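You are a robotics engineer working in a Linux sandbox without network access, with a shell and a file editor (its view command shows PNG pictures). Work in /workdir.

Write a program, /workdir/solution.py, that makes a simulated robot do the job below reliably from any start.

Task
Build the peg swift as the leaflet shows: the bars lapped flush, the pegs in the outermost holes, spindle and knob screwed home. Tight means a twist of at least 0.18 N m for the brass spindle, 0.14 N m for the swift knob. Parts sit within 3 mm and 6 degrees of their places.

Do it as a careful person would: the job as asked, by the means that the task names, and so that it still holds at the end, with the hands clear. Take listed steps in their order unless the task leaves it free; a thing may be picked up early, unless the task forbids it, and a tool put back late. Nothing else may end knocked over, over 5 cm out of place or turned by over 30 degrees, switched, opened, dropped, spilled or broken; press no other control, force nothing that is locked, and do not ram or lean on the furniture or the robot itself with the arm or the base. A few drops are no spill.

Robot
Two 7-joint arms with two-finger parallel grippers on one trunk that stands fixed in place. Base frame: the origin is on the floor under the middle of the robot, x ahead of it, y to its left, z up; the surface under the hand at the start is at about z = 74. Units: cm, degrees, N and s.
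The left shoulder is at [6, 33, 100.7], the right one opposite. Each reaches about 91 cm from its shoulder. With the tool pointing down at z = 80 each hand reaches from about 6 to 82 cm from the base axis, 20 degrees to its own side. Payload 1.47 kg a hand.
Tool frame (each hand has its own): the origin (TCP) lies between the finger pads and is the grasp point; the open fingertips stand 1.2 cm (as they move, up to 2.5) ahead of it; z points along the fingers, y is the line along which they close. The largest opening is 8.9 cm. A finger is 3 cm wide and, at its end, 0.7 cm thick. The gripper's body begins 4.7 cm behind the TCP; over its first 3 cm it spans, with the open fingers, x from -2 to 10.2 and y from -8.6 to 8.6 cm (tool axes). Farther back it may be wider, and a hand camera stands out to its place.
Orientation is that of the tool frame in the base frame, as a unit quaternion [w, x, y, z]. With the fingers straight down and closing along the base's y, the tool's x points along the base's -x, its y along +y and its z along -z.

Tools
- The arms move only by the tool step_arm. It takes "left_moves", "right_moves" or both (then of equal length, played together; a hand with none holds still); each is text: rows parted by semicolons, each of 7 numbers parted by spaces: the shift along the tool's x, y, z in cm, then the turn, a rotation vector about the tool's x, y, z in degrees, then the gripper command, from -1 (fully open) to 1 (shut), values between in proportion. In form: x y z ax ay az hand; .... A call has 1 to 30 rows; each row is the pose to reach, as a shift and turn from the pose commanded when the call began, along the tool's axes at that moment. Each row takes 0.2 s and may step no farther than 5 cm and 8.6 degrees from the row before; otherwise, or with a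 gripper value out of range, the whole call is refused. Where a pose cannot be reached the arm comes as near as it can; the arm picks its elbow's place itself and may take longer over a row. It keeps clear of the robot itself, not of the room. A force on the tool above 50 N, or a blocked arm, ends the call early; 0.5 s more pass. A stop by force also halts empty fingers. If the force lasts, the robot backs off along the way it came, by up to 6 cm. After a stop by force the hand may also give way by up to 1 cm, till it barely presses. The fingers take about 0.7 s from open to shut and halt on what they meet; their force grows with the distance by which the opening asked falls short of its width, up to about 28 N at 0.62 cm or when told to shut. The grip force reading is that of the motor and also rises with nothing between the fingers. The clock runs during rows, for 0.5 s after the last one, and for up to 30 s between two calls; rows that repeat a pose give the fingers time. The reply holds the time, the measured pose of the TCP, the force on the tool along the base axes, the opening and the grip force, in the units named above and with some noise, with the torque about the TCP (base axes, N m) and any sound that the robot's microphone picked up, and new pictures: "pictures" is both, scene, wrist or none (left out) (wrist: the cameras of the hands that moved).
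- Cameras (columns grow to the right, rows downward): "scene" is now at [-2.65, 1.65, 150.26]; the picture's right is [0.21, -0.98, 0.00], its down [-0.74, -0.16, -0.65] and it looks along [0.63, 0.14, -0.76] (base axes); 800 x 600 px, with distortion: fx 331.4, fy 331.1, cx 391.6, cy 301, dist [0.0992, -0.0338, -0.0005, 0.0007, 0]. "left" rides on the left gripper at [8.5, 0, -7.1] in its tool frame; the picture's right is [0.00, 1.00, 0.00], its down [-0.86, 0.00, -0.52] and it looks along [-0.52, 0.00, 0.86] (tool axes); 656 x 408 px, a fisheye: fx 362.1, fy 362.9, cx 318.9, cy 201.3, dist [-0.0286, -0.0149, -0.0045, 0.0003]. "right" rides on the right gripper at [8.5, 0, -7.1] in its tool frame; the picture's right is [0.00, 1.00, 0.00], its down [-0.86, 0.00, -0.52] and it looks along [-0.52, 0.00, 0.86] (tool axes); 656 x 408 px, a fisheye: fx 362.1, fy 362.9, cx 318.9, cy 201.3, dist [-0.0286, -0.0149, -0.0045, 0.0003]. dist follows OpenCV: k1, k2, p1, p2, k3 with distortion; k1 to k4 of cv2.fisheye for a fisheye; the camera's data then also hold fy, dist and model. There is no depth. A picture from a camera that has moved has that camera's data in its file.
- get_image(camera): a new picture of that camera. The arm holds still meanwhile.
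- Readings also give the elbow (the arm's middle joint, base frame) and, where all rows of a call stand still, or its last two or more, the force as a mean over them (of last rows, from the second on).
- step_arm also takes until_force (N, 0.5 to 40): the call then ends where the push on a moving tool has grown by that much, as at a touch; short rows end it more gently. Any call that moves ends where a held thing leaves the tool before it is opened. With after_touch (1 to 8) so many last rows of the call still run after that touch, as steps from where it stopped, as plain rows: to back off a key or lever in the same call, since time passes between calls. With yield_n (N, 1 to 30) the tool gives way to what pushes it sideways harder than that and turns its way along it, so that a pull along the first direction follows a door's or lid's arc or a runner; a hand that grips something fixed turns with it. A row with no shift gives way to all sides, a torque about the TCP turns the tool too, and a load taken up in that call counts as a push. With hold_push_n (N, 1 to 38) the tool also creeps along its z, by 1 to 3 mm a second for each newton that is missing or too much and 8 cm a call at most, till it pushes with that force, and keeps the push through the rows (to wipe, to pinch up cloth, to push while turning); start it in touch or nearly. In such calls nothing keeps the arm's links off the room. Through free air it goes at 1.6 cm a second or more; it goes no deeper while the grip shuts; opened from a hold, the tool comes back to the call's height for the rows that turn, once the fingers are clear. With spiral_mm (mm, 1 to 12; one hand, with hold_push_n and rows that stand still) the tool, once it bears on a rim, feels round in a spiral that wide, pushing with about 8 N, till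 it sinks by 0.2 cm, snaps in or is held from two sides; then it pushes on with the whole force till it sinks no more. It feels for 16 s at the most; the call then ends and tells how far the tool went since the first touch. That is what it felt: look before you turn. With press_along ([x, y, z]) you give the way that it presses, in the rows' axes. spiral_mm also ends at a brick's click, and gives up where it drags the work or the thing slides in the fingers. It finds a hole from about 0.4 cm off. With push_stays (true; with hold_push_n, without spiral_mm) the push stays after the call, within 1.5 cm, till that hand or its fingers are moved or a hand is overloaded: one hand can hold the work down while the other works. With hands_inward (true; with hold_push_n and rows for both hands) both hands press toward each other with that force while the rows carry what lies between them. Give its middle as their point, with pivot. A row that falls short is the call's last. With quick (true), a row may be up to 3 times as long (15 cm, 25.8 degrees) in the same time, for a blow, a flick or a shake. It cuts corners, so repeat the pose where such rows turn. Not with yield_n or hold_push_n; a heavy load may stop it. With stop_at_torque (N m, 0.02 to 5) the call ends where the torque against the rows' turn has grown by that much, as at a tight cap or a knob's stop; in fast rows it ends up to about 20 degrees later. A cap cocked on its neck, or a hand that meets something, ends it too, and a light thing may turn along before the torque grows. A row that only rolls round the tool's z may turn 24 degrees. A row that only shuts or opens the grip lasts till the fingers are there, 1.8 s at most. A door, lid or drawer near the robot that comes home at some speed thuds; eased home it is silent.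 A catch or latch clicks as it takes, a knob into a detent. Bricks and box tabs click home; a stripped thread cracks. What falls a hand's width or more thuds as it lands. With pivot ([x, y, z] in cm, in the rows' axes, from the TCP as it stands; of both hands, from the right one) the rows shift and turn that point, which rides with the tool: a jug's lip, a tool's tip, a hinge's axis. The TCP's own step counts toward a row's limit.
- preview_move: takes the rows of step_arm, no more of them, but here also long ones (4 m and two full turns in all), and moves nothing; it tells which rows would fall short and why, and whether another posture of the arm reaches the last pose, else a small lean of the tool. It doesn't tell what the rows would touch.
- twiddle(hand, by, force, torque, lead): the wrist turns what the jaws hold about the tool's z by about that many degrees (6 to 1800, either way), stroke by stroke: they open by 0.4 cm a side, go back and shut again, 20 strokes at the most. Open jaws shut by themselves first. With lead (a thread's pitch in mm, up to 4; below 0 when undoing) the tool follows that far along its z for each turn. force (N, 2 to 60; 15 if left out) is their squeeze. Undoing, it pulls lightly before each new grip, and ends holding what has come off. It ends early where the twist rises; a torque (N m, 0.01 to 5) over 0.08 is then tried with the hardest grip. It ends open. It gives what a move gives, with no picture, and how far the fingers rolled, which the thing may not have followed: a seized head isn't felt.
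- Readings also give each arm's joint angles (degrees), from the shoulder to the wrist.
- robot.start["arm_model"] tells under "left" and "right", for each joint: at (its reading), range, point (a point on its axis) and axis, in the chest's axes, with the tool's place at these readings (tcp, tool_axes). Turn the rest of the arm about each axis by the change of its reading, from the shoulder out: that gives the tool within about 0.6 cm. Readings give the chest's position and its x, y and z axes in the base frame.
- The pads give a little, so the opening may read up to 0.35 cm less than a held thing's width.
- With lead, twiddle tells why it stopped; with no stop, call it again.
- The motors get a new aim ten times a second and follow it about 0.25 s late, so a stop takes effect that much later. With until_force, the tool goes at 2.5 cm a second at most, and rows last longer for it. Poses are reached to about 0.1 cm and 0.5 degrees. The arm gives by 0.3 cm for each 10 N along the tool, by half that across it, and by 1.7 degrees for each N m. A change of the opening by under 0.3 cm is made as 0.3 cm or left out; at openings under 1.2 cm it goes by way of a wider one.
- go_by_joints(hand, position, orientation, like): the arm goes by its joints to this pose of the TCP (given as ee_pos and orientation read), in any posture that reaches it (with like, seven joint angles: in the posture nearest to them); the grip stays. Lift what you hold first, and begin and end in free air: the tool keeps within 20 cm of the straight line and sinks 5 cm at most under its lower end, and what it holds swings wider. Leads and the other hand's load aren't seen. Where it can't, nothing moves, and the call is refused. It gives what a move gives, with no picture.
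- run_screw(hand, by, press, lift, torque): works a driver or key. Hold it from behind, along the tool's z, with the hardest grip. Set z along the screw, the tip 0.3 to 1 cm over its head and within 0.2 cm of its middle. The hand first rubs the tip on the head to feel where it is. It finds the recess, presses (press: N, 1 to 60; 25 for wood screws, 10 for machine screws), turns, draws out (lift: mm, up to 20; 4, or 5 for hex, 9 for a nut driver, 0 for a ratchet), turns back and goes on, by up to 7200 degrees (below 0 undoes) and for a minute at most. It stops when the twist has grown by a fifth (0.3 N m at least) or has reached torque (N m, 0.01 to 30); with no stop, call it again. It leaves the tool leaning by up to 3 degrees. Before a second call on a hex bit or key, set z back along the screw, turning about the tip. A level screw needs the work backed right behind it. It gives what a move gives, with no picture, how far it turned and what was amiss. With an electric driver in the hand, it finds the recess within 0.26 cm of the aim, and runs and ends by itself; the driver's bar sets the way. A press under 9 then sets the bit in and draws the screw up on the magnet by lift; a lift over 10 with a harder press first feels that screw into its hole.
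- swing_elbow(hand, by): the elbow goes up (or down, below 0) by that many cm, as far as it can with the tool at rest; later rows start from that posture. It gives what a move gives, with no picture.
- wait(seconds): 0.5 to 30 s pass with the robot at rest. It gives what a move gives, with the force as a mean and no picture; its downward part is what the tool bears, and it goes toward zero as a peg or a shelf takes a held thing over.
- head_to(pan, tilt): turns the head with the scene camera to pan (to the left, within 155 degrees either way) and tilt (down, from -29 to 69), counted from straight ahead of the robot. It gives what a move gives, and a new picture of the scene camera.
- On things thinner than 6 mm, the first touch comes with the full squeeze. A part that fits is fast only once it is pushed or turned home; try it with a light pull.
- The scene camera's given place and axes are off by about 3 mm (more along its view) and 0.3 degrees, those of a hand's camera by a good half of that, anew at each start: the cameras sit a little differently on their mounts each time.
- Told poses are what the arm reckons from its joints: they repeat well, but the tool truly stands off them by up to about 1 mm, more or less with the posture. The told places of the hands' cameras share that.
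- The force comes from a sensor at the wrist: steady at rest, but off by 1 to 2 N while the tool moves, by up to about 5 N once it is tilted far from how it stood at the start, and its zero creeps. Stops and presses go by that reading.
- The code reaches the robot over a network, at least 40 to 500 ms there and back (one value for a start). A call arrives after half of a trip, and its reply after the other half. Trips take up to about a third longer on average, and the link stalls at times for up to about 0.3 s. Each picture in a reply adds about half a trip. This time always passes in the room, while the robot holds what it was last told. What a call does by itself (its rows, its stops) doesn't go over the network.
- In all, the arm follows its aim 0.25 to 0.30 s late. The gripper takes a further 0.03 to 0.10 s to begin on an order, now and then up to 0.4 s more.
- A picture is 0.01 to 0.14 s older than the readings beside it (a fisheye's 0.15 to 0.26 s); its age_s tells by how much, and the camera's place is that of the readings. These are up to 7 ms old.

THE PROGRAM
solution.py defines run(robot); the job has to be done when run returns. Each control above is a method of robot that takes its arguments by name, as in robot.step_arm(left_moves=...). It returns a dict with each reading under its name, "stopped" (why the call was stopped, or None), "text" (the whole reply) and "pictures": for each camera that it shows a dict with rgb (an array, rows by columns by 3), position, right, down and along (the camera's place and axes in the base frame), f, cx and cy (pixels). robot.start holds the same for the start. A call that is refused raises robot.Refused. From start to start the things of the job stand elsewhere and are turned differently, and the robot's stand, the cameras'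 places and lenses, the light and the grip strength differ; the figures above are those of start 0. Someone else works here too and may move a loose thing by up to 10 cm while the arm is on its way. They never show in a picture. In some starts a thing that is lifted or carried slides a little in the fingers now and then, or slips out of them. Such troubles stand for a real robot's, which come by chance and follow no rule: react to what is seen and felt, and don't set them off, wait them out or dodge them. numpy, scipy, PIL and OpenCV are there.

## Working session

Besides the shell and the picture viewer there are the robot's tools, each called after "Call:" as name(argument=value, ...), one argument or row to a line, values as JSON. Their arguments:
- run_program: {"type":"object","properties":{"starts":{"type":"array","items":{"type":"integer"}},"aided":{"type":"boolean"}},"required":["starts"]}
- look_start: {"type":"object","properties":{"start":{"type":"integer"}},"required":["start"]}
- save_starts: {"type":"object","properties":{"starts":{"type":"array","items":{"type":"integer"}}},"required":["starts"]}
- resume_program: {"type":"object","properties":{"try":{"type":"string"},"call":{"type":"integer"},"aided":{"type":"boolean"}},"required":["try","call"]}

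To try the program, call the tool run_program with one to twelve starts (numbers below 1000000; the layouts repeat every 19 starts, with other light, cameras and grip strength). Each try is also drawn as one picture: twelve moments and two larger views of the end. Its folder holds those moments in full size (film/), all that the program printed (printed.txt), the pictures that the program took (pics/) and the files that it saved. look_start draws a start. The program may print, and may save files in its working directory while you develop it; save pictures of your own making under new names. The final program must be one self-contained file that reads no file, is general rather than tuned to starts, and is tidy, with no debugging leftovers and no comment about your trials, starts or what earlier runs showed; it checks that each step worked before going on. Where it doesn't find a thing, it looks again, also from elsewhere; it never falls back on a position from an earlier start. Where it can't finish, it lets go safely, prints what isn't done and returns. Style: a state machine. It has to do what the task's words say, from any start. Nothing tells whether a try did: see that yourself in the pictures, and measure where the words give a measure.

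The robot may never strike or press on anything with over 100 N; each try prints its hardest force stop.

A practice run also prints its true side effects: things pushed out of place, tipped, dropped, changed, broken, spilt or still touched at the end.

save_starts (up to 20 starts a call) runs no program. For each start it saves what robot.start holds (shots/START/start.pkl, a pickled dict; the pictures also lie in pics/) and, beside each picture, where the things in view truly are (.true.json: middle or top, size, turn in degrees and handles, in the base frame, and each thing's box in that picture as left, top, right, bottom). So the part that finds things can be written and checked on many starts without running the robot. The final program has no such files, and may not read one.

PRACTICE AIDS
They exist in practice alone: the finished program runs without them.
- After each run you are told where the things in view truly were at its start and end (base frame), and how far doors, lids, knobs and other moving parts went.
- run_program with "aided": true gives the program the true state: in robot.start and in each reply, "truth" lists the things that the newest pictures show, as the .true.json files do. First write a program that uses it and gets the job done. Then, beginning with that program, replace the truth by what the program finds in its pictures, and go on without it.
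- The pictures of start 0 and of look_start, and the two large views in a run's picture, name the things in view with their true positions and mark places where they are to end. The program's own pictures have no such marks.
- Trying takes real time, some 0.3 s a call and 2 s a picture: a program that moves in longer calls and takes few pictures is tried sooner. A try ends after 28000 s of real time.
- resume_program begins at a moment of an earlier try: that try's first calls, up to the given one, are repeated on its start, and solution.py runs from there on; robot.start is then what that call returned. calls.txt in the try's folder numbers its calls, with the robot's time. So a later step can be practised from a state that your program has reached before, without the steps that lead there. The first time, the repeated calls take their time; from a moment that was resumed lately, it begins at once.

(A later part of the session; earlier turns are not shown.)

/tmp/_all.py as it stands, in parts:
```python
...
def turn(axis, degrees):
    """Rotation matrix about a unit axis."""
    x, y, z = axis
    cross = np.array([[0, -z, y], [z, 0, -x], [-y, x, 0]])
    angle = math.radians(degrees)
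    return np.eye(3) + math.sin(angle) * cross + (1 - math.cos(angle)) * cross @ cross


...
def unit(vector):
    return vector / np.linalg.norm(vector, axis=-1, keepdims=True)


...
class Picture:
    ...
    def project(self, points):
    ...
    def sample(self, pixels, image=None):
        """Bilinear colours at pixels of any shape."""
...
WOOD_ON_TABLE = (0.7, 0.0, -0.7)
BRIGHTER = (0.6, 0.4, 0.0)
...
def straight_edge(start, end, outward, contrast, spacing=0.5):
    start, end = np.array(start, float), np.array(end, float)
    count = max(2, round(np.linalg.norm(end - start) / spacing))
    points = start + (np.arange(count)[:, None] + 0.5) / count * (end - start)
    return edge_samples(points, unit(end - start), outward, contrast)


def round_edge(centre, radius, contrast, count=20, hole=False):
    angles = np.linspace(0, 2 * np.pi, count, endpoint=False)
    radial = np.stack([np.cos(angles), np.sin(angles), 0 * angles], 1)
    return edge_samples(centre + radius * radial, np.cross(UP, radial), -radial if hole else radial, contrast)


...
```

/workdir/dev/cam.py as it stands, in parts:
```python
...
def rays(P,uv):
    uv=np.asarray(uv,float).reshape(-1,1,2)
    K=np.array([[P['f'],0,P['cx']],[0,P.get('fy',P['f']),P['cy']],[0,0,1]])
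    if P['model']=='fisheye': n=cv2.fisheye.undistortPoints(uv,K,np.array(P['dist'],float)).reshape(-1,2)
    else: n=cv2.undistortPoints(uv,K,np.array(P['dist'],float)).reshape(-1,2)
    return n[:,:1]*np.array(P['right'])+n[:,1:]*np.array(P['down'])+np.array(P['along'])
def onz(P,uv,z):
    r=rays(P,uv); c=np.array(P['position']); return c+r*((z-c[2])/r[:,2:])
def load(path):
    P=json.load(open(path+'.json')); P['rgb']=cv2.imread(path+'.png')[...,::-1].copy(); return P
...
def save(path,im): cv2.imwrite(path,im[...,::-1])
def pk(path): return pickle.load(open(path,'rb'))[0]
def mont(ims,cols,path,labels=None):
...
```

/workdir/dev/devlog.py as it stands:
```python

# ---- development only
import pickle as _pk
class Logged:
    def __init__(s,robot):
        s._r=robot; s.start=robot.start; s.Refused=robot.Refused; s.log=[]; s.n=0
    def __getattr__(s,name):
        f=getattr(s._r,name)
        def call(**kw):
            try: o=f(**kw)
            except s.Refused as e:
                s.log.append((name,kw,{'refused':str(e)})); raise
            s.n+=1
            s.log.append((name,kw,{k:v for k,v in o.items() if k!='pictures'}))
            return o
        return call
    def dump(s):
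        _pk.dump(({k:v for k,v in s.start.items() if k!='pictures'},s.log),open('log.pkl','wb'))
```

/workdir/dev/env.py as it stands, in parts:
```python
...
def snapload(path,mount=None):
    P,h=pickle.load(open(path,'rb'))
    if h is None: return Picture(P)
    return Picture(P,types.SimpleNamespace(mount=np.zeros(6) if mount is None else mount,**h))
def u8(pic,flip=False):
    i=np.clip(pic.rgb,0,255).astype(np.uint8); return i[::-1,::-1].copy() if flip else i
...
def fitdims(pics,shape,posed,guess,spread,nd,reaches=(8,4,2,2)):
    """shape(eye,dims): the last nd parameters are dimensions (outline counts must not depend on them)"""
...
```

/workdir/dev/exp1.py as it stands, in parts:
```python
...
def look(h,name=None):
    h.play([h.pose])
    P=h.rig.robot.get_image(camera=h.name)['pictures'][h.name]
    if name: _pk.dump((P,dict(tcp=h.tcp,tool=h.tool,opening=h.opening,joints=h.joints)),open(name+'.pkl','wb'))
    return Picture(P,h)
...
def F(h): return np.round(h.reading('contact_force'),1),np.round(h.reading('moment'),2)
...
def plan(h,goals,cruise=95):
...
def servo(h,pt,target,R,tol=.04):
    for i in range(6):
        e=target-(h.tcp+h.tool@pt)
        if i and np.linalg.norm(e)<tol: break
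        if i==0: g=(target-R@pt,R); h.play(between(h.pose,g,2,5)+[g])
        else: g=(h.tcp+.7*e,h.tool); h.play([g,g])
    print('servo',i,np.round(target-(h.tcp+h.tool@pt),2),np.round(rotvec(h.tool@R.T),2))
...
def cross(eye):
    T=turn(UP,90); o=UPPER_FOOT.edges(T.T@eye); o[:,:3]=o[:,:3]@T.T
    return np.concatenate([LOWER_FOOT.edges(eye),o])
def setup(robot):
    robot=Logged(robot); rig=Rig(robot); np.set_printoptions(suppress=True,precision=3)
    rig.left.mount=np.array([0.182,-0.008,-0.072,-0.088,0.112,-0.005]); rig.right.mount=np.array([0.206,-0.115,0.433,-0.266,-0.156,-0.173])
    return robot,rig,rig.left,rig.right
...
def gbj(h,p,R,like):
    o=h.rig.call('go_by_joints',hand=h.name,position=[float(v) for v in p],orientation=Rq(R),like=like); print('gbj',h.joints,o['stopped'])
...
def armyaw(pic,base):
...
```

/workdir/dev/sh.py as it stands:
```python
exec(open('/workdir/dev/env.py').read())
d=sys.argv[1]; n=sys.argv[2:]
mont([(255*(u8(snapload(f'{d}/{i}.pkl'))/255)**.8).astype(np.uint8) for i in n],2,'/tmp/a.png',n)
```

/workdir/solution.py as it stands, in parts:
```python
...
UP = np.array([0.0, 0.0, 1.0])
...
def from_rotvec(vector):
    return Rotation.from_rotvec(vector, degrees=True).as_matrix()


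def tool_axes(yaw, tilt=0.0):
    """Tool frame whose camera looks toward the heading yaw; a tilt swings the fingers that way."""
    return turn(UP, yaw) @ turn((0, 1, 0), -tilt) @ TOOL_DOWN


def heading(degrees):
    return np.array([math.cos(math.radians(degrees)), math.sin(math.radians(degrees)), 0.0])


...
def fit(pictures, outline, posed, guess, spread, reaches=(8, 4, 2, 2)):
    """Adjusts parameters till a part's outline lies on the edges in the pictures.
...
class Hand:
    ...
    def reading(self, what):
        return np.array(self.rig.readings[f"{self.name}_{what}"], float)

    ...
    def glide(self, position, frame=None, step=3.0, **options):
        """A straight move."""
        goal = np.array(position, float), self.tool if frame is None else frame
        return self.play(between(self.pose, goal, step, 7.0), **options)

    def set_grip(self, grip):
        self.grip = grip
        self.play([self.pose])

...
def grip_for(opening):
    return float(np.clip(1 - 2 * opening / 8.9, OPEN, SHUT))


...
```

Call:
resume_program(
  try="runs/023_start8",
  call=369,
)

```text
start 8: the program ran to its end; ended at 824 s after 26 calls; force stops 0; side effects: none; picture: runs/024_start8/film.png
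truly, at the start (base frame, cm): 
truly, at the end (base frame, cm): lower swift foot middle [60.9, 5.8, 75.1], turned 176.0 degrees; swift cross foot middle [60.9, 5.8, 75.1], turned -93.0 degrees; swift arm middle [60.9, 5.7, 81.1], turned 176.0 degrees; swift arm middle [60.9, 5.7, 81.1], turned -94.0 degrees; swift peg middle [68.9, -26.4, 80.0], turned -97.0 degrees; swift peg middle [75.9, -27.2, 80.0], turned -97.0 degrees; swift peg middle [42.2, 7.1, 86.3], turned 176.0 degrees; swift peg middle [75.2, -33.2, 80.0], turned -97.0 degrees; swift knob middle [60.9, 5.8, 83.2], turned 116.0 degrees
[49.69 -9.66 90.84] (array([-0.5, -0.2,  0.3]), array([-0.01, -0.04, -0.01])) [-0.53 -0.18  0.39] None None
[49.67 -9.65 90.76] (array([-0.9, -0.3,  0.4]), array([ 0.  , -0.09, -0.01])) [-0.61 -0.16  0.42] None None
[49.7  -9.64 90.59] (array([-0.5, -0.1,  0.8]), array([ 0.03, -0.08,  0.  ])) [-0.67 -0.14  0.88] None None
[49.7  -9.66 90.38] (array([-0.4, -0.4,  1.7]), array([ 0.02, -0.03, -0.01])) [-0.59 -0.24  1.47] None None
[49.7  -9.64 90.23] (array([-0.5, -0.2,  2. ]), array([ 0.02, -0.06,  0.  ])) [-0.63 -0.31  1.91] None None
[49.72 -9.65 90.07] (array([-0.4, -0.2,  2.5]), array([ 0.05, -0.05,  0.  ])) [-0.39 -0.28  2.45] None None
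[49.69 -9.65 89.94] (array([-0.6,  0. ,  3. ]), array([ 0.01, -0.08, -0.01])) [-0.4  -0.15  2.97] None None
[49.68 -9.63 89.85] (array([-0.5,  0.2,  3. ]), array([-0.02, -0.06, -0.01])) [-0.65  0.07  2.91] None None
arms [ 0.37 -0.39  6.33 51.27] 0.45
arms [ 0.05 -0.07  6.01 53.47] 0.47
arms [ 0.06 -0.05  6.13 53.58] 0.51
[49.619 -9.489 81.91 ]
[49.758 -9.48  82.526 -2.437  1.737] 0.8767123287671232
plan [54.369 -3.051 94.93 ] yaw -126 0 [ 20.  20.  14.  94.  -5.  66. -18.] [ 20.1  20.3  13.8  94.1  -5.   66.2 -18.4] None
None [39.  32.3  4.1 95.8 -3.1 51.9 50.4] (array([-0.2,  0. , -0.1]), array([ 0.01, -0.02, -0.02]))
arms [ 0.1  -0.05  6.23 86.21] 0.88
arms [-0.07 -0.03  5.99 86.27] 0.79
```

```bash
cd /workdir; python dev/sh.py runs/024_start8 q0 q1 q2 q3 q4 q5; tail -1 runs/024_start8/calls.txt
```

```text
395 823.7 s get_image
```

View /tmp/a.png

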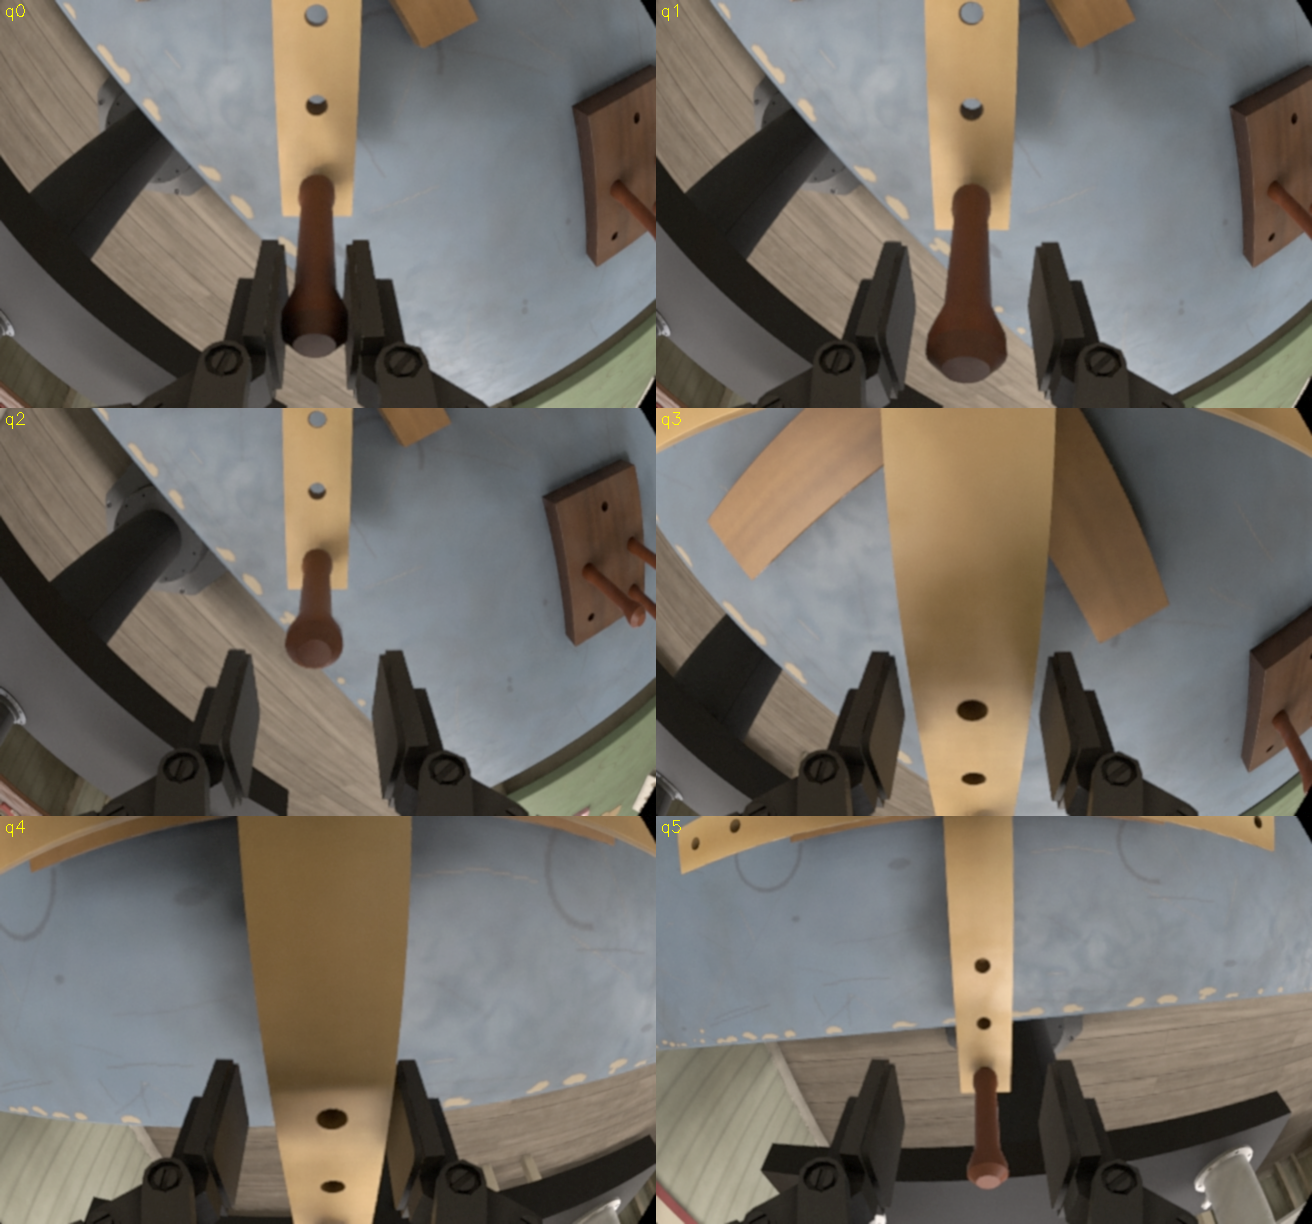

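```bash
cd /workdir; cat >> dev/exp1.py <<'EOF'
def both(rig,dl,dr,n=3,stay=3,**kw):
    f=lambda h,d:';'.join('0 0 %.3f 0 0 0 %.3f'%(d*min(k+1,n)/n,h.grip) for k in range(n+stay))
    o=rig.call('step_arm',left_moves=f(rig.left,dl),right_moves=f(rig.right,dr),**kw)
    print('both',rig.left.tcp,rig.right.tcp,rig.left.reading('mean force'),rig.right.reading('mean force'),o['stopped'],o.get('sound'),[l for l in o['text'].split('\n') if not l.startswith(('left_','right_','chest','head','clock'))])
EOF
cat dev/src/*.py dev/devlog.py dev/exp1.py > solution.py; cat >> solution.py <<'EOF'
def run(robot):
    robot,rig,L,R=setup(robot); R.grip=1; L.grip=1
    try:
        base=np.array([60.9,5.8,73.93]); T=R.tool
        c=base+19*heading(53.8)+7.98*UP
        gbj(L,[62,30,98],tool_axes(144),[0,30,0,90,0,60,-90])
        plan(L,[(c+5*UP,tool_axes(144))],92)
        servo(L,np.zeros(3),c+2.9*UP,tool_axes(144),.1); look(L,'l0')
        servo(L,np.zeros(3),c+2.45*UP,tool_axes(144),.1); print(F(L))
        both(rig,0,.15)
        for i in range(22):
            both(rig,.07,.11)
            if R.reading('mean force')[2]>30 or L.reading('mean force')[2]>30: break
        pic=look(R,'q0'); look(L,'l1')
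        both(rig,-.9,-.9)
        R.set_grip(grip_for(4)); L.glide(L.tcp+3*UP)
        R.glide(R.tcp+5*UP); pic=look(R,'q2'); y=armyaw(pic,base)
        pg=base+19*heading(y-180)+7.98*UP; print(pg)
        p,sh=fit([pic],peg,lambda p,_:(from_rotvec([p[3],p[4],0]),p[:3]),[*pg,0,0],[.1,.1,.3,2,2],(6,3,2,2)); print(p,sh)
    finally: robot.dump()
EOF
```

```text
(no output)
```

Call:
resume_program(
  try="runs/023_start8",
  call=369,
)

```text
start 8: the program ran to its end; ended at 853 s after 39 calls; force stops 0; side effects: none; picture: runs/025_start8/film.png
truly, at the start (base frame, cm): 
truly, at the end (base frame, cm): lower swift foot middle [61.0, 5.8, 75.1], turned 176.0 degrees; swift cross foot middle [61.0, 5.8, 75.1], turned -93.0 degrees; nylon spacer middle [61.1, 5.7, 79.7], turned -143.0 degrees; swift arm middle [61.0, 5.7, 81.1], turned -126.0 degrees; swift arm middle [61.0, 5.7, 81.1], turned -36.0 degrees; swift peg middle [68.9, -26.4, 80.0], turned -97.0 degrees; swift peg middle [75.9, -27.2, 80.0], turned -97.0 degrees; swift peg middle [50.0, -9.8, 85.6], turned -125.0 degrees; swift peg middle [75.2, -33.2, 80.0], turned -97.0 degrees; brass spindle middle [61.0, 5.8, 78.8], turned 163.0 degrees; swift knob middle [61.0, 5.8, 83.2], turned 116.0 degrees; leaflet middle [95.0, 9.2, 87.3], turned -75.0 degrees; peg block middle [72.4, -27.3, 75.2], turned -97.0 degrees
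220.0]", "right joints allow a turn about the tool's z of: [200.0, -150.0]"]
both [72.31 21.09 84.37] [49.79 -9.5  90.15] [-2.68 -0.23 12.24] [-2.55 -0.06 14.35] None None ["left joints allow a turn about the tool's z of: [150.0, -220.0]", "right joints allow a turn about the tool's z of: [200.0, -150.0]"]
both [72.33 21.08 84.38] [49.9  -9.48 90.13] [-3.09 -0.16 13.31] [-2.72 -0.35 15.56] None None ["left joints allow a turn about the tool's z of: [150.0, -220.0]", "right joints allow a turn about the tool's z of: [200.0, -150.0]"]
both [72.31 21.1  84.39] [49.94 -9.49 90.12] [-2.31  0.11 13.92] [-2.77 -0.64 16.37] None None ["left joints allow a turn about the tool's z of: [150.0, -220.0]", "right joints allow a turn about the tool's z of: [200.0, -150.0]"]
both [72.33 21.09 84.41] [49.92 -9.48 90.11] [-2.02  0.13 14.38] [-2.04 -0.35 16.89] None None ["left joints allow a turn about the tool's z of: [150.0, -220.0]", "right joints allow a turn about the tool's z of: [200.0, -150.0]"]
both [72.33 21.1  84.42] [49.98 -9.49 90.09] [-2.28  0.03 15.45] [-2.69 -0.78 18.62] None None ["left joints allow a turn about the tool's z of: [150.0, -220.0]", "right joints allow a turn about the tool's z of: [200.0, -150.0]"]
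both [72.35 21.09 84.41] [49.99 -9.46 90.04] [-2.37  0.03 16.26] [-2.91 -0.75 19.38] None None ["left joints allow a turn about the tool's z of: [150.0, -220.0]", "right joints allow a turn about the tool's z of: [200.0, -150.0]"]
both [72.39 21.08 84.34] [50.   -9.39 89.93] [-2.71  0.12 17.06] [-2.77 -0.4  19.31] None None ["left joints allow a turn about the tool's z of: [150.0, -220.0]", "right joints allow a turn about the tool's z of: [200.0, -150.0]"]
both [72.41 21.07 84.34] [49.99 -9.39 89.89] [-2.92  0.18 17.27] [-2.8   0.38 19.23] None None ["left joints allow a turn about the tool's z of: [150.0, -220.0]", "right joints allow a turn about the tool's z of: [200.0, -150.0]"]
both [72.44 21.07 84.32] [49.99 -9.36 89.78] [-3.23  0.32 18.21] [-2.61  0.74 19.33] None None ["left joints allow a turn about the tool's z of: [150.0, -220.0]", "right joints allow a turn about the tool's z of: [200.0, -150.0]"]
both [72.35 21.12 84.32] [49.86 -9.55 89.77] [ 0.61 -0.17  7.41] [0.33 1.1  7.27] None None ["left joints allow a turn about the tool's z of: [150.0, -220.0]", "right joints allow a turn about the tool's z of: [200.0, -150.0]"]
arms [ 0.45 -0.35  6.22 52.18] 0.38
[49.249 -9.209 81.91 ]
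[49.314 -9.207 81.78   0.054 -0.086] 0.10810810810810811
```

```bash
cd /workdir; cut -c1-150 runs/025_start8/printed.txt; python dev/sh.py runs/025_start8 l0 l1 q0 q2
```

```text
gbj [ 38.8  22.3 -43.3  92.3  16.   71.7 -43.6] None
plan [72.122 21.132 86.91 ] yaw -216 0 [ 30.  51. -34.  64.  28.  72. -39.] [ 29.8  51.5 -34.7  64.1  28.   72.3 -38.5] None
servo 1 [ 0.08  0.   -0.03] [-0.07  0.14 -0.11]
servo 1 [-0.07 -0.02 -0.01] [ 0.11 -0.4  -0.11]
(array([-1.3,  0.1,  1.6]), array([-0.03, -0.03,  0.02]))
both [72.18 21.14 84.4 ] [49.69 -9.6  90.99] [-0.72  0.38  1.63] [-1.26  0.48  2.69] None None ["left joints allow a turn about the tool's z of: [150.
both [72.18 21.14 84.4 ] [49.68 -9.62 90.88] [-0.69  0.33  1.71] [-1.09  0.3   2.76] None None ["left joints allow a turn about the tool's z of: [150.
both [72.18 21.15 84.35] [49.69 -9.61 90.76] [-0.48  0.33  2.26] [-0.95  0.17  2.86] None None ["left joints allow a turn about the tool's z of: [150.
both [72.19 21.15 84.31] [49.7  -9.63 90.66] [-0.59  0.29  2.44] [-1.05  0.09  2.84] None None ["left joints allow a turn about the tool's z of: [150.
both [72.2  21.15 84.29] [49.71 -9.6  90.54] [-0.67  0.31  2.5 ] [-1.29 -0.04  2.6 ] None None ["left joints allow a turn about the tool's z of: [150.
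both [72.2  21.18 84.17] [49.72 -9.61 90.41] [-0.63  0.35  2.67] [-1.4   0.02  2.92] None None ["left joints allow a turn about the tool's z of: [150.
both [72.22 21.17 84.21] [49.73 -9.6  90.36] [-1.17  0.26  3.88] [-1.66 -0.08  4.06] None None ["left joints allow a turn about the tool's z of: [150.
both [72.23 21.14 84.22] [49.73 -9.59 90.32] [-0.53  0.6   5.41] [-0.97  0.28  5.01] None None ["left joints allow a turn about the tool's z of: [150.
both [72.23 21.13 84.27] [49.75 -9.56 90.27] [-0.51  0.4   5.81] [-0.74  0.04  5.51] None None ["left joints allow a turn about the tool's z of: [150.
both [72.24 21.12 84.27] [49.77 -9.57 90.27] [-0.97  0.55  7.39] [-0.76  1.1   7.1 ] None None ["left joints allow a turn about the tool's z of: [150.
both [72.26 21.11 84.32] [49.77 -9.53 90.22] [-0.84  0.38  7.75] [-1.21  0.01  8.17] None None ["left joints allow a turn about the tool's z of: [150.
both [72.27 21.1  84.34] [49.76 -9.54 90.19] [-1.55  0.54  8.92] [-1.99  0.35 10.  ] None None ["left joints allow a turn about the tool's z of: [150.
both [72.28 21.1  84.35] [49.77 -9.54 90.17] [-1.96  0.55  9.97] [-2.77 -0.13 11.59] None None ["left joints allow a turn about the tool's z of: [150.
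both [72.3  21.09 84.36] [49.8  -9.52 90.16] [-2.41  0.64 11.16] [-3.16 -0.23 13.02] None None ["left joints allow a turn about the tool's z of: [150.
both [72.31 21.09 84.37] [49.79 -9.5  90.15] [-2.68 -0.23 12.24] [-2.55 -0.06 14.35] None None ["left joints allow a turn about the tool's z of: [150.
both [72.33 21.08 84.38] [49.9  -9.48 90.13] [-3.09 -0.16 13.31] [-2.72 -0.35 15.56] None None ["left joints allow a turn about the tool's z of: [150.
both [72.31 21.1  84.39] [49.94 -9.49 90.12] [-2.31  0.11 13.92] [-2.77 -0.64 16.37] None None ["left joints allow a turn about the tool's z of: [150.
both [72.33 21.09 84.41] [49.92 -9.48 90.11] [-2.02  0.13 14.38] [-2.04 -0.35 16.89] None None ["left joints allow a turn about the tool's z of: [150.
both [72.33 21.1  84.42] [49.98 -9.49 90.09] [-2.28  0.03 15.45] [-2.69 -0.78 18.62] None None ["left joints allow a turn about the tool's z of: [150.
both [72.35 21.09 84.41] [49.99 -9.46 90.04] [-2.37  0.03 16.26] [-2.91 -0.75 19.38] None None ["left joints allow a turn about the tool's z of: [150.
both [72.39 21.08 84.34] [50.   -9.39 89.93] [-2.71  0.12 17.06] [-2.77 -0.4  19.31] None None ["left joints allow a turn about the tool's z of: [150.
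both [72.41 21.07 84.34] [49.99 -9.39 89.89] [-2.92  0.18 17.27] [-2.8   0.38 19.23] None None ["left joints allow a turn about the tool's z of: [150.
both [72.44 21.07 84.32] [49.99 -9.36 89.78] [-3.23  0.32 18.21] [-2.61  0.74 19.33] None None ["left joints allow a turn about the tool's z of: [150.
both [72.35 21.12 84.32] [49.86 -9.55 89.77] [ 0.61 -0.17  7.41] [0.33 1.1  7.27] None None ["left joints allow a turn about the tool's z of: [150.0, 
arms [ 0.45 -0.35  6.22 52.18] 0.38
[49.249 -9.209 81.91 ]
[49.314 -9.207 81.78   0.054 -0.086] 0.10810810810810811
```

View /tmp/a.png

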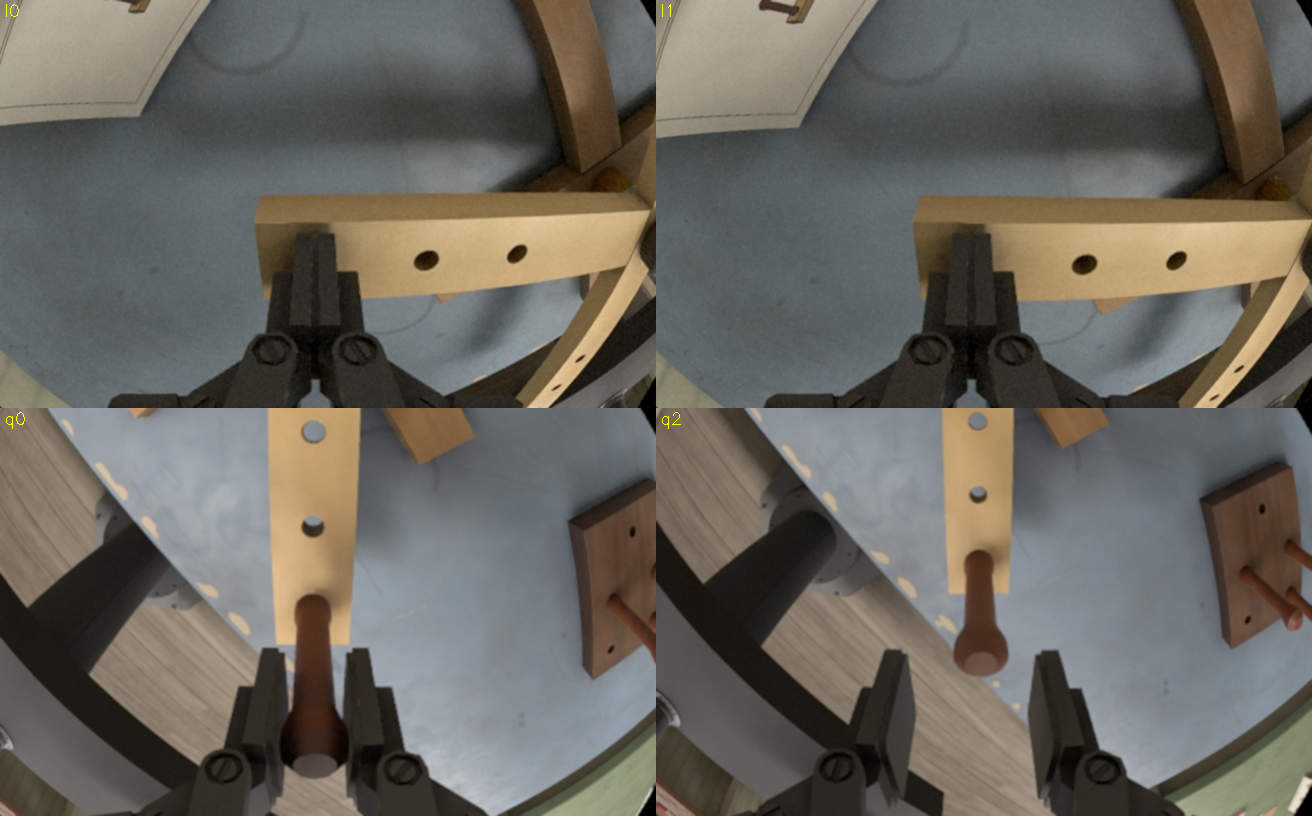

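```bash
cd /workdir; cat >> dev/env.py <<'EOF'
def scene(i): return snapload(f'/workdir/runs/{"006" if i<10 else "007"}_start{i}/s1.pkl')
def startof(i): return pickle.load(open(f'/workdir/shots/{i}/start.pkl','rb'))
EOF
cat > /tmp/t.py <<'EOF'
exec(open('/workdir/dev/env.py').read())
ims=[]
xs=np.arange(105,32,-.3); ys=np.arange(95,-78,-.3)
X=np.stack(list(np.meshgrid(xs,ys,indexing='ij'))+[np.full((len(xs),len(ys)),75.)],-1)
for i in range(19):
    p=scene(i); im=p.sample(p.project(X)); ims.append((255*(im/255)**.8).astype(np.uint8))
mont(ims,3,'/tmp/a.png',list(range(19)))
EOF
python /tmp/t.py
```

```text
(no output)
```

View /tmp/a.png

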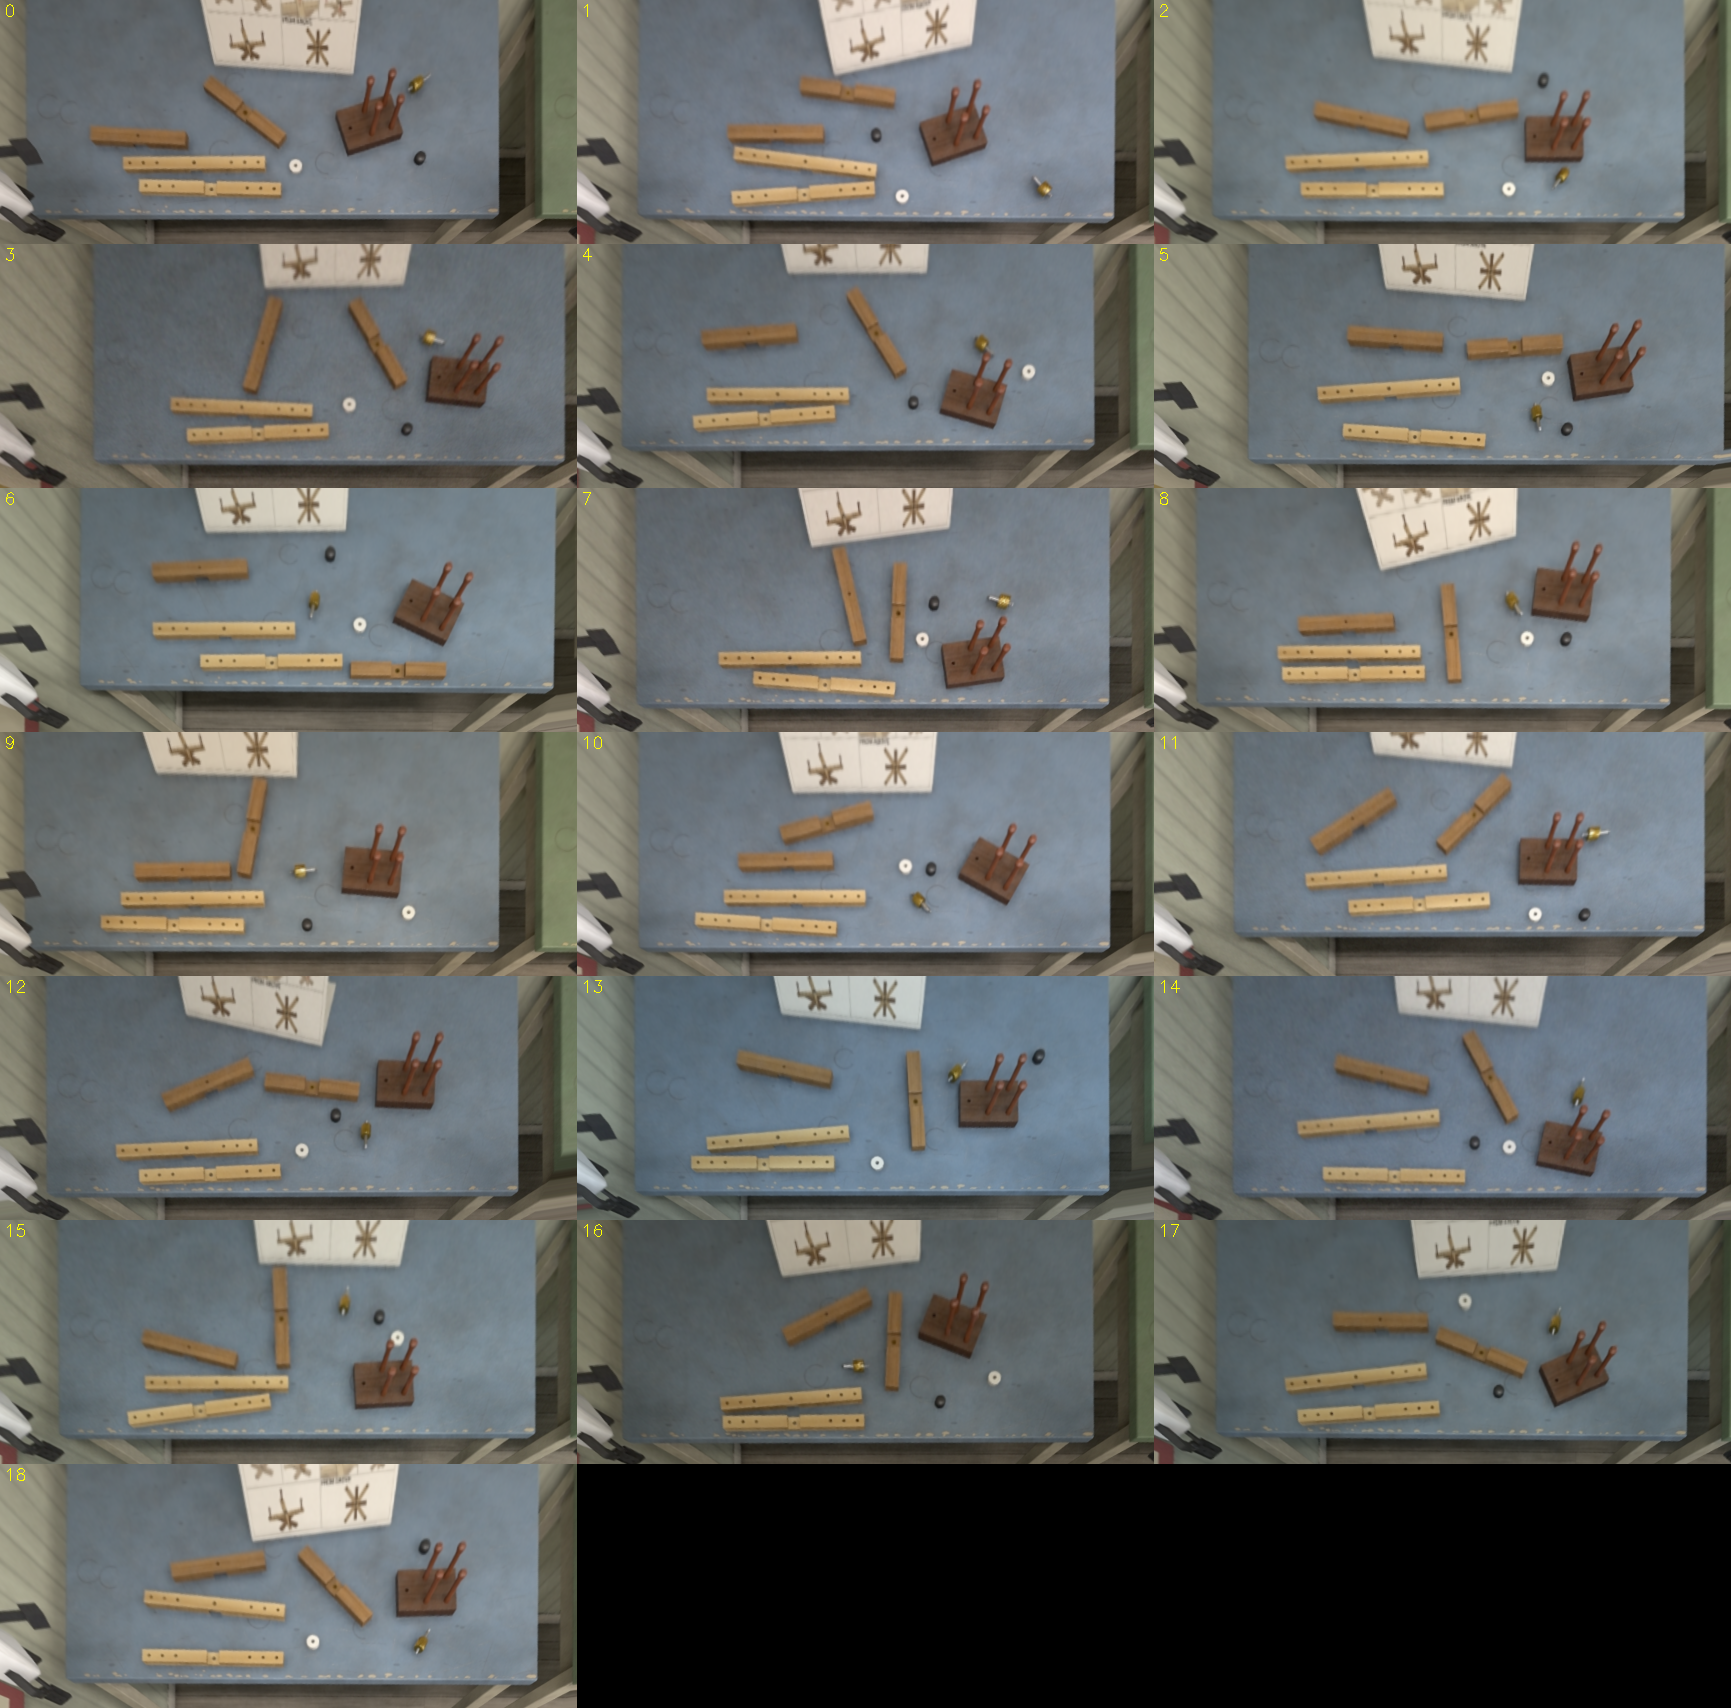

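```bash
cd /workdir; cat > /tmp/t.py <<'EOF'
exec(open('/workdir/dev/env.py').read())
# pixel picks from the montage (tile-local u,v): arm, foot, rack, peg head, brass, washer, knob, leaflet
P={0:[(230,163),(165,138),(355,128),(391,74),(417,85),(293,166),(420,158),(275,45)],
   1:[(262,165),(180,132),(362,135),(398,86),(466,187),(322,196),(299,135),(320,55)],
   3:[(270,166),(255,125),(445,130),(476,95),(430,94),(346,160),(407,185),(335,30)],
   6:[(250,141),(225,82),(412,105),(448,80),(314,113),(357,136),(330,66),(275,35)],
   9:[(220,167),(210,138),(355,130),(401,98),(300,139),(405,181),(307,193),(220,35)],
   13:[(230,162),(190,89),(395,115),(421,83),(378,98),(297,187),(461,80),(270,35)],
   16:[(245,176),(275,80),(360,100),(386,59),(282,146),(414,158),(363,182),(270,45)]}
xs=np.arange(105,32,-.3); ys=np.arange(95,-78,-.3)
X=np.stack(list(np.meshgrid(xs,ys,indexing='ij'))+[np.full((len(xs),len(ys)),75.)],-1)
names='arm foot rack peg brass washer knob leaflet'.split(); out={n:[] for n in names}
for i,pts in P.items():
    p=scene(i); im=p.sample(p.project(X)); L=np.log(im+8)
    t=np.median(L[(xs>46)&(xs<82)][:,(ys>-50)&(ys<60)].reshape(-1,3),0); print(i,np.exp(t)-8)
    for n,(u,v) in zip(names,pts):
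        d=L[v,u]-t; out[n].append([d[1],d[0]-d[1],d[1]-d[2]])
for n in names: print(n,'light',np.array(out[n])[:,0],'r-g',np.array(out[n])[:,1],'g-b',np.array(out[n])[:,2])
mR=np.array([0.206,-0.115,0.433,-0.266,-0.156,-0.173])
p=scene(8); im=u8(p)
c=np.array([95.0,9.2,87.3]); print(p.project(c))
save('/tmp/a.png',cv2.resize(im[100:330,280:620],None,fx=4,fy=4,interpolation=cv2.INTER_CUBIC))
EOF
python /tmp/t.py
```

```text
0 [ 93.57  98.84 102.76]
1 [105.84 110.5  118.36]
3 [80.78 84.24 85.89]
6 [ 98.06 108.9  113.2 ]
9 [102.75 107.25 106.11]
13 [ 85.96 104.29 117.39]
16 [70.37 76.88 78.07]
arm light [0.11 0.37 0.38 0.31 0.29 0.25 0.4 ] r-g [0.32 0.26 0.29 0.29 0.29 0.31 0.3 ] g-b [0.55 0.45 0.49 0.48 0.52 0.52 0.5 ]
foot light [-0.19 -0.16 -0.15 -0.12 -0.16 -0.2  -0.13] r-g [0.42 0.38 0.41 0.38 0.41 0.4  0.4 ] g-b [0.58 0.52 0.51 0.5  0.57 0.53 0.55]
rack light [-0.67 -0.64 -0.67 -0.58 -0.64 -0.61 -0.73] r-g [0.44 0.42 0.44 0.4  0.42 0.42 0.42] g-b [0.38 0.38 0.36 0.3  0.34 0.33 0.43]
peg light [-0.3  -0.56 -0.15 -0.13 -0.39 -0.34 -0.17] r-g [0.47 0.52 0.43 0.44 0.52 0.53 0.46] g-b [0.24 0.25 0.21 0.2  0.29 0.27 0.25]
brass light [ 0.34 -0.05  0.6  -0.31  0.5   0.15  0.52] r-g [0.24 0.33 0.23 0.34 0.15 0.31 0.26] g-b [0.65 0.96 0.59 0.96 0.41 0.79 0.6 ]
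washer light [0.62 0.69 0.75 0.66 0.72 0.69 0.76] r-g [0.11 0.09 0.11 0.12 0.08 0.13 0.12] g-b [0.13 0.11 0.11 0.11 0.1  0.12 0.13]
knob light [-0.05 -0.24 -0.2  -0.26 -0.17 -0.29 -0.04] r-g [0.1  0.08 0.1  0.11 0.11 0.12 0.11] g-b [0.06 0.07 0.06 0.06 0.06 0.07 0.07]
leaflet light [0.58 0.56 0.6  0.46 0.45 0.54 0.56] r-g [0.13 0.11 0.12 0.13 0.12 0.14 0.13] g-b [0.14 0.13 0.13 0.13 0.13 0.13 0.13]
[407.1  216.82]
```

View /tmp/a.png

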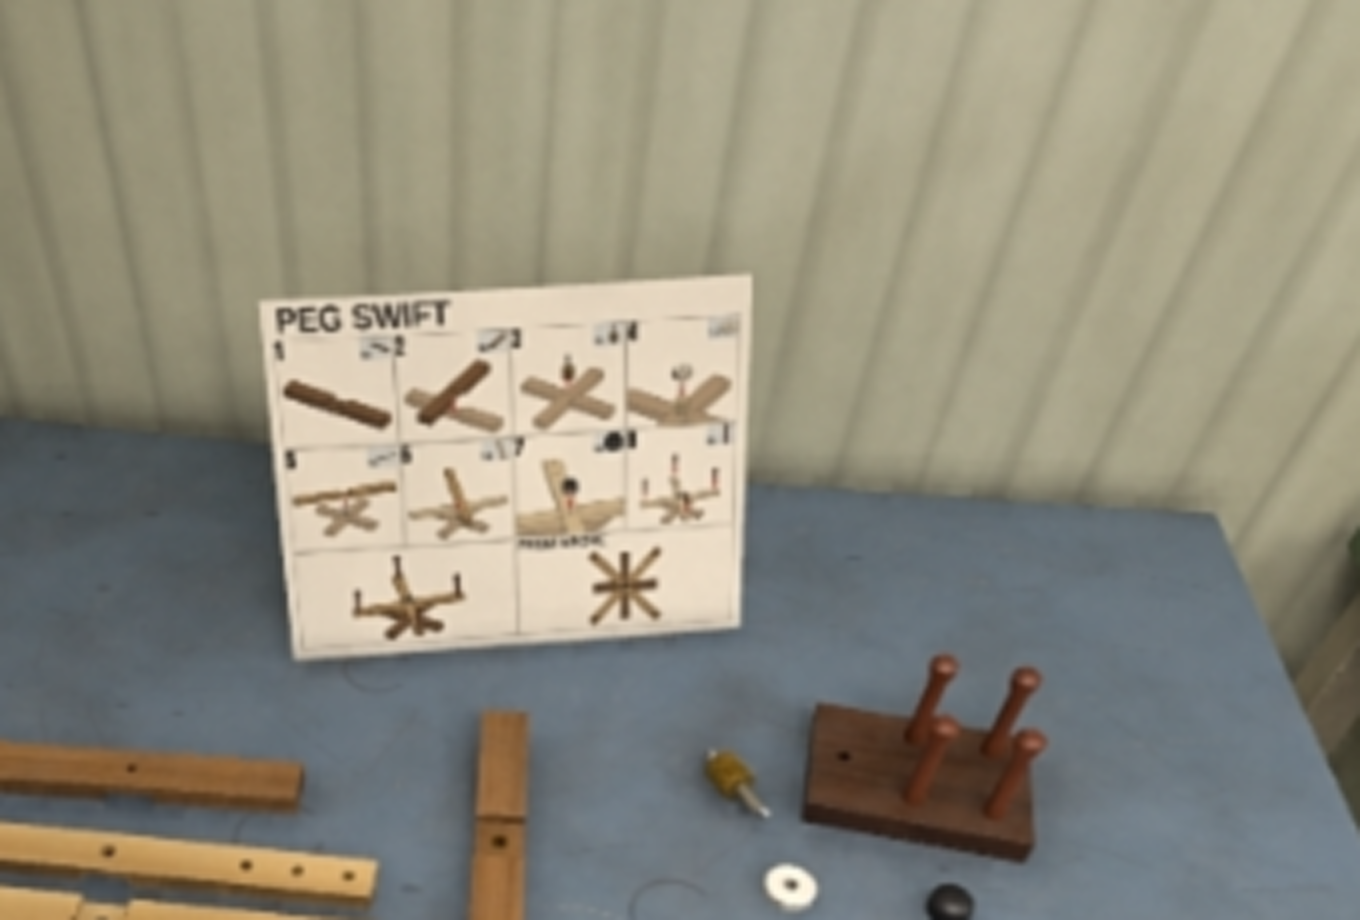

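```bash
cd /workdir; cat > /tmp/t.py <<'EOF'
exec(open('/workdir/dev/env.py').read())
from cam import onz,rays,pk
for i in range(19):
    p=scene(i); print(i,p.sample(p.project(np.array([[80,-55,74],[50,-55,74],[90,50,74.]]))).round().tolist())
P=pk('runs/006_start8/s1.pkl')
uv=(np.array([[295,660],[741,627],[260,301],[751,273]])+.5)/4-.5+(280,100)
b=onz(P,uv[:2],74); print(b,np.linalg.norm(b[0]-b[1]))
d=unit(b[0]-b[1]); c=np.array(P['position']); n=np.cross(d,UP)
for k in range(2):
    r=rays(P,uv[2+k:3+k])[0]; t=((b[k]-c)@d)/(r@d); q=c+t*r; print(q,(q-b[k])@n)
r=rays(P,uv[2:]); 
for z in (98,100,101,102): 
    q=c+r*((z-c[2])/r[:,2:]); print(z,np.linalg.norm(q[0]-q[1]),(q-b)@n,(q-b)@d)
# rack
mR=np.array([0.206,-0.115,0.433,-0.266,-0.156,-0.173])
pics=[snapload(f,mR) for f in ('runs/019_start8/p1.pkl','runs/023_start8/p3.pkl','runs/023_start8/p4.pkl','runs/019_start8/p0.pkl')]
def shape(eye,d):
    o=[]
    for s in (1,-1):
        z=0 if s*eye[1]>5.8 else 2.28
        e=straight_edge((-8,s*5.8,z),(8,s*5.8,z),(0,s,0),WOOD_ON_TABLE); e[:,0,1]=s*d[1]; o.append(e)
        z=0 if s*eye[0]>8.2 else 2.28
        e=straight_edge((s*8.2,-5.5,z),(s*8.2,5.5,z),(s,0,0),WOOD_ON_TABLE); e[:,0,0]=s*d[0]; o.append(e)
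    o.append(round_edge((d[2],d[3],2.28),d[4],BRIGHTER,20,hole=True))
    return np.concatenate(o)
p,sh,m=fitdims(pics,shape,lambda p,_:(turn(UP,p[3]),p[:3]),[72.4,-27.3,73.93,-97,8.2,5.8,-5.5,0,.47],[.3,.3,.03,2,.5,.5,1,.5,.1],5,(16,8,4,2,2)); print(p,sh,m)
pegs=np.array([(68.94,-26.47,0),(75.88,-27.25,0),(68.26,-32.44,0),(75.21,-33.23,0)]); print((pegs-p[:3])@turn(UP,p[3]))
EOF
python /tmp/t.py
```

```text
0 [[93.0, 97.0, 100.0], [77.0, 81.0, 85.0], [78.0, 84.0, 89.0]]
1 [[110.0, 120.0, 134.0], [105.0, 112.0, 124.0], [89.0, 97.0, 107.0]]
2 [[105.0, 120.0, 127.0], [103.0, 114.0, 119.0], [85.0, 96.0, 102.0]]
3 [[87.0, 92.0, 98.0], [79.0, 88.0, 94.0], [66.0, 70.0, 71.0]]
4 [[97.0, 108.0, 119.0], [92.0, 103.0, 113.0], [76.0, 85.0, 92.0]]
5 [[96.0, 106.0, 112.0], [91.0, 102.0, 109.0], [76.0, 83.0, 86.0]]
6 [[102.0, 116.0, 125.0], [104.0, 118.0, 128.0], [79.0, 92.0, 98.0]]
7 [[102.0, 113.0, 123.0], [101.0, 108.0, 117.0], [81.0, 90.0, 95.0]]
8 [[111.0, 124.0, 132.0], [105.0, 116.0, 124.0], [88.0, 97.0, 102.0]]
9 [[108.0, 115.0, 116.0], [88.0, 92.0, 92.0], [82.0, 88.0, 88.0]]
10 [[107.0, 122.0, 136.0], [102.0, 112.0, 123.0], [86.0, 97.0, 107.0]]
11 [[109.0, 123.0, 136.0], [105.0, 115.0, 127.0], [84.0, 94.0, 104.0]]
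12 [[90.0, 103.0, 112.0], [82.0, 93.0, 100.0], [72.0, 81.0, 87.0]]
13 [[87.0, 110.0, 131.0], [84.0, 103.0, 119.0], [73.0, 90.0, 105.0]]
14 [[91.0, 106.0, 120.0], [84.0, 99.0, 115.0], [70.0, 82.0, 94.0]]
15 [[96.0, 112.0, 121.0], [91.0, 105.0, 112.0], [77.0, 89.0, 94.0]]
16 [[72.0, 81.0, 84.0], [68.0, 76.0, 81.0], [59.0, 67.0, 69.0]]
17 [[76.0, 90.0, 97.0], [75.0, 87.0, 91.0], [63.0, 74.0, 79.0]]
18 [[105.0, 118.0, 128.0], [104.0, 116.0, 125.0], [86.0, 96.0, 104.0]]
[[ 81.49  27.34  74.  ]
 [ 91.95 -13.74  74.  ]] 42.39304471016464
[97.88 31.51 99.63] 16.908127145871394
[107.07  -9.9  100.28] 15.594369845699255
98 44.257401579794454 [20.26 20.3 ] [ 0.15 -1.71]
100 42.57044135186251 [16.14 16.18] [-0.03 -0.21]
101 41.72696123789654 [14.08 14.12] [-0.13  0.54]
102 40.88348112393057 [12.02 12.06] [-0.22  1.29]
[ 72.37 -27.4   74.   -96.51   8.51   6.01  -6.03  -0.01   0.49] 0.9885386819484241 0.21892038400510075
[[ -0.54  -3.51 -74.  ]
 [ -0.55   3.47 -74.  ]
 [  5.47  -3.51 -74.  ]
 [  5.47   3.49 -74.  ]]
```

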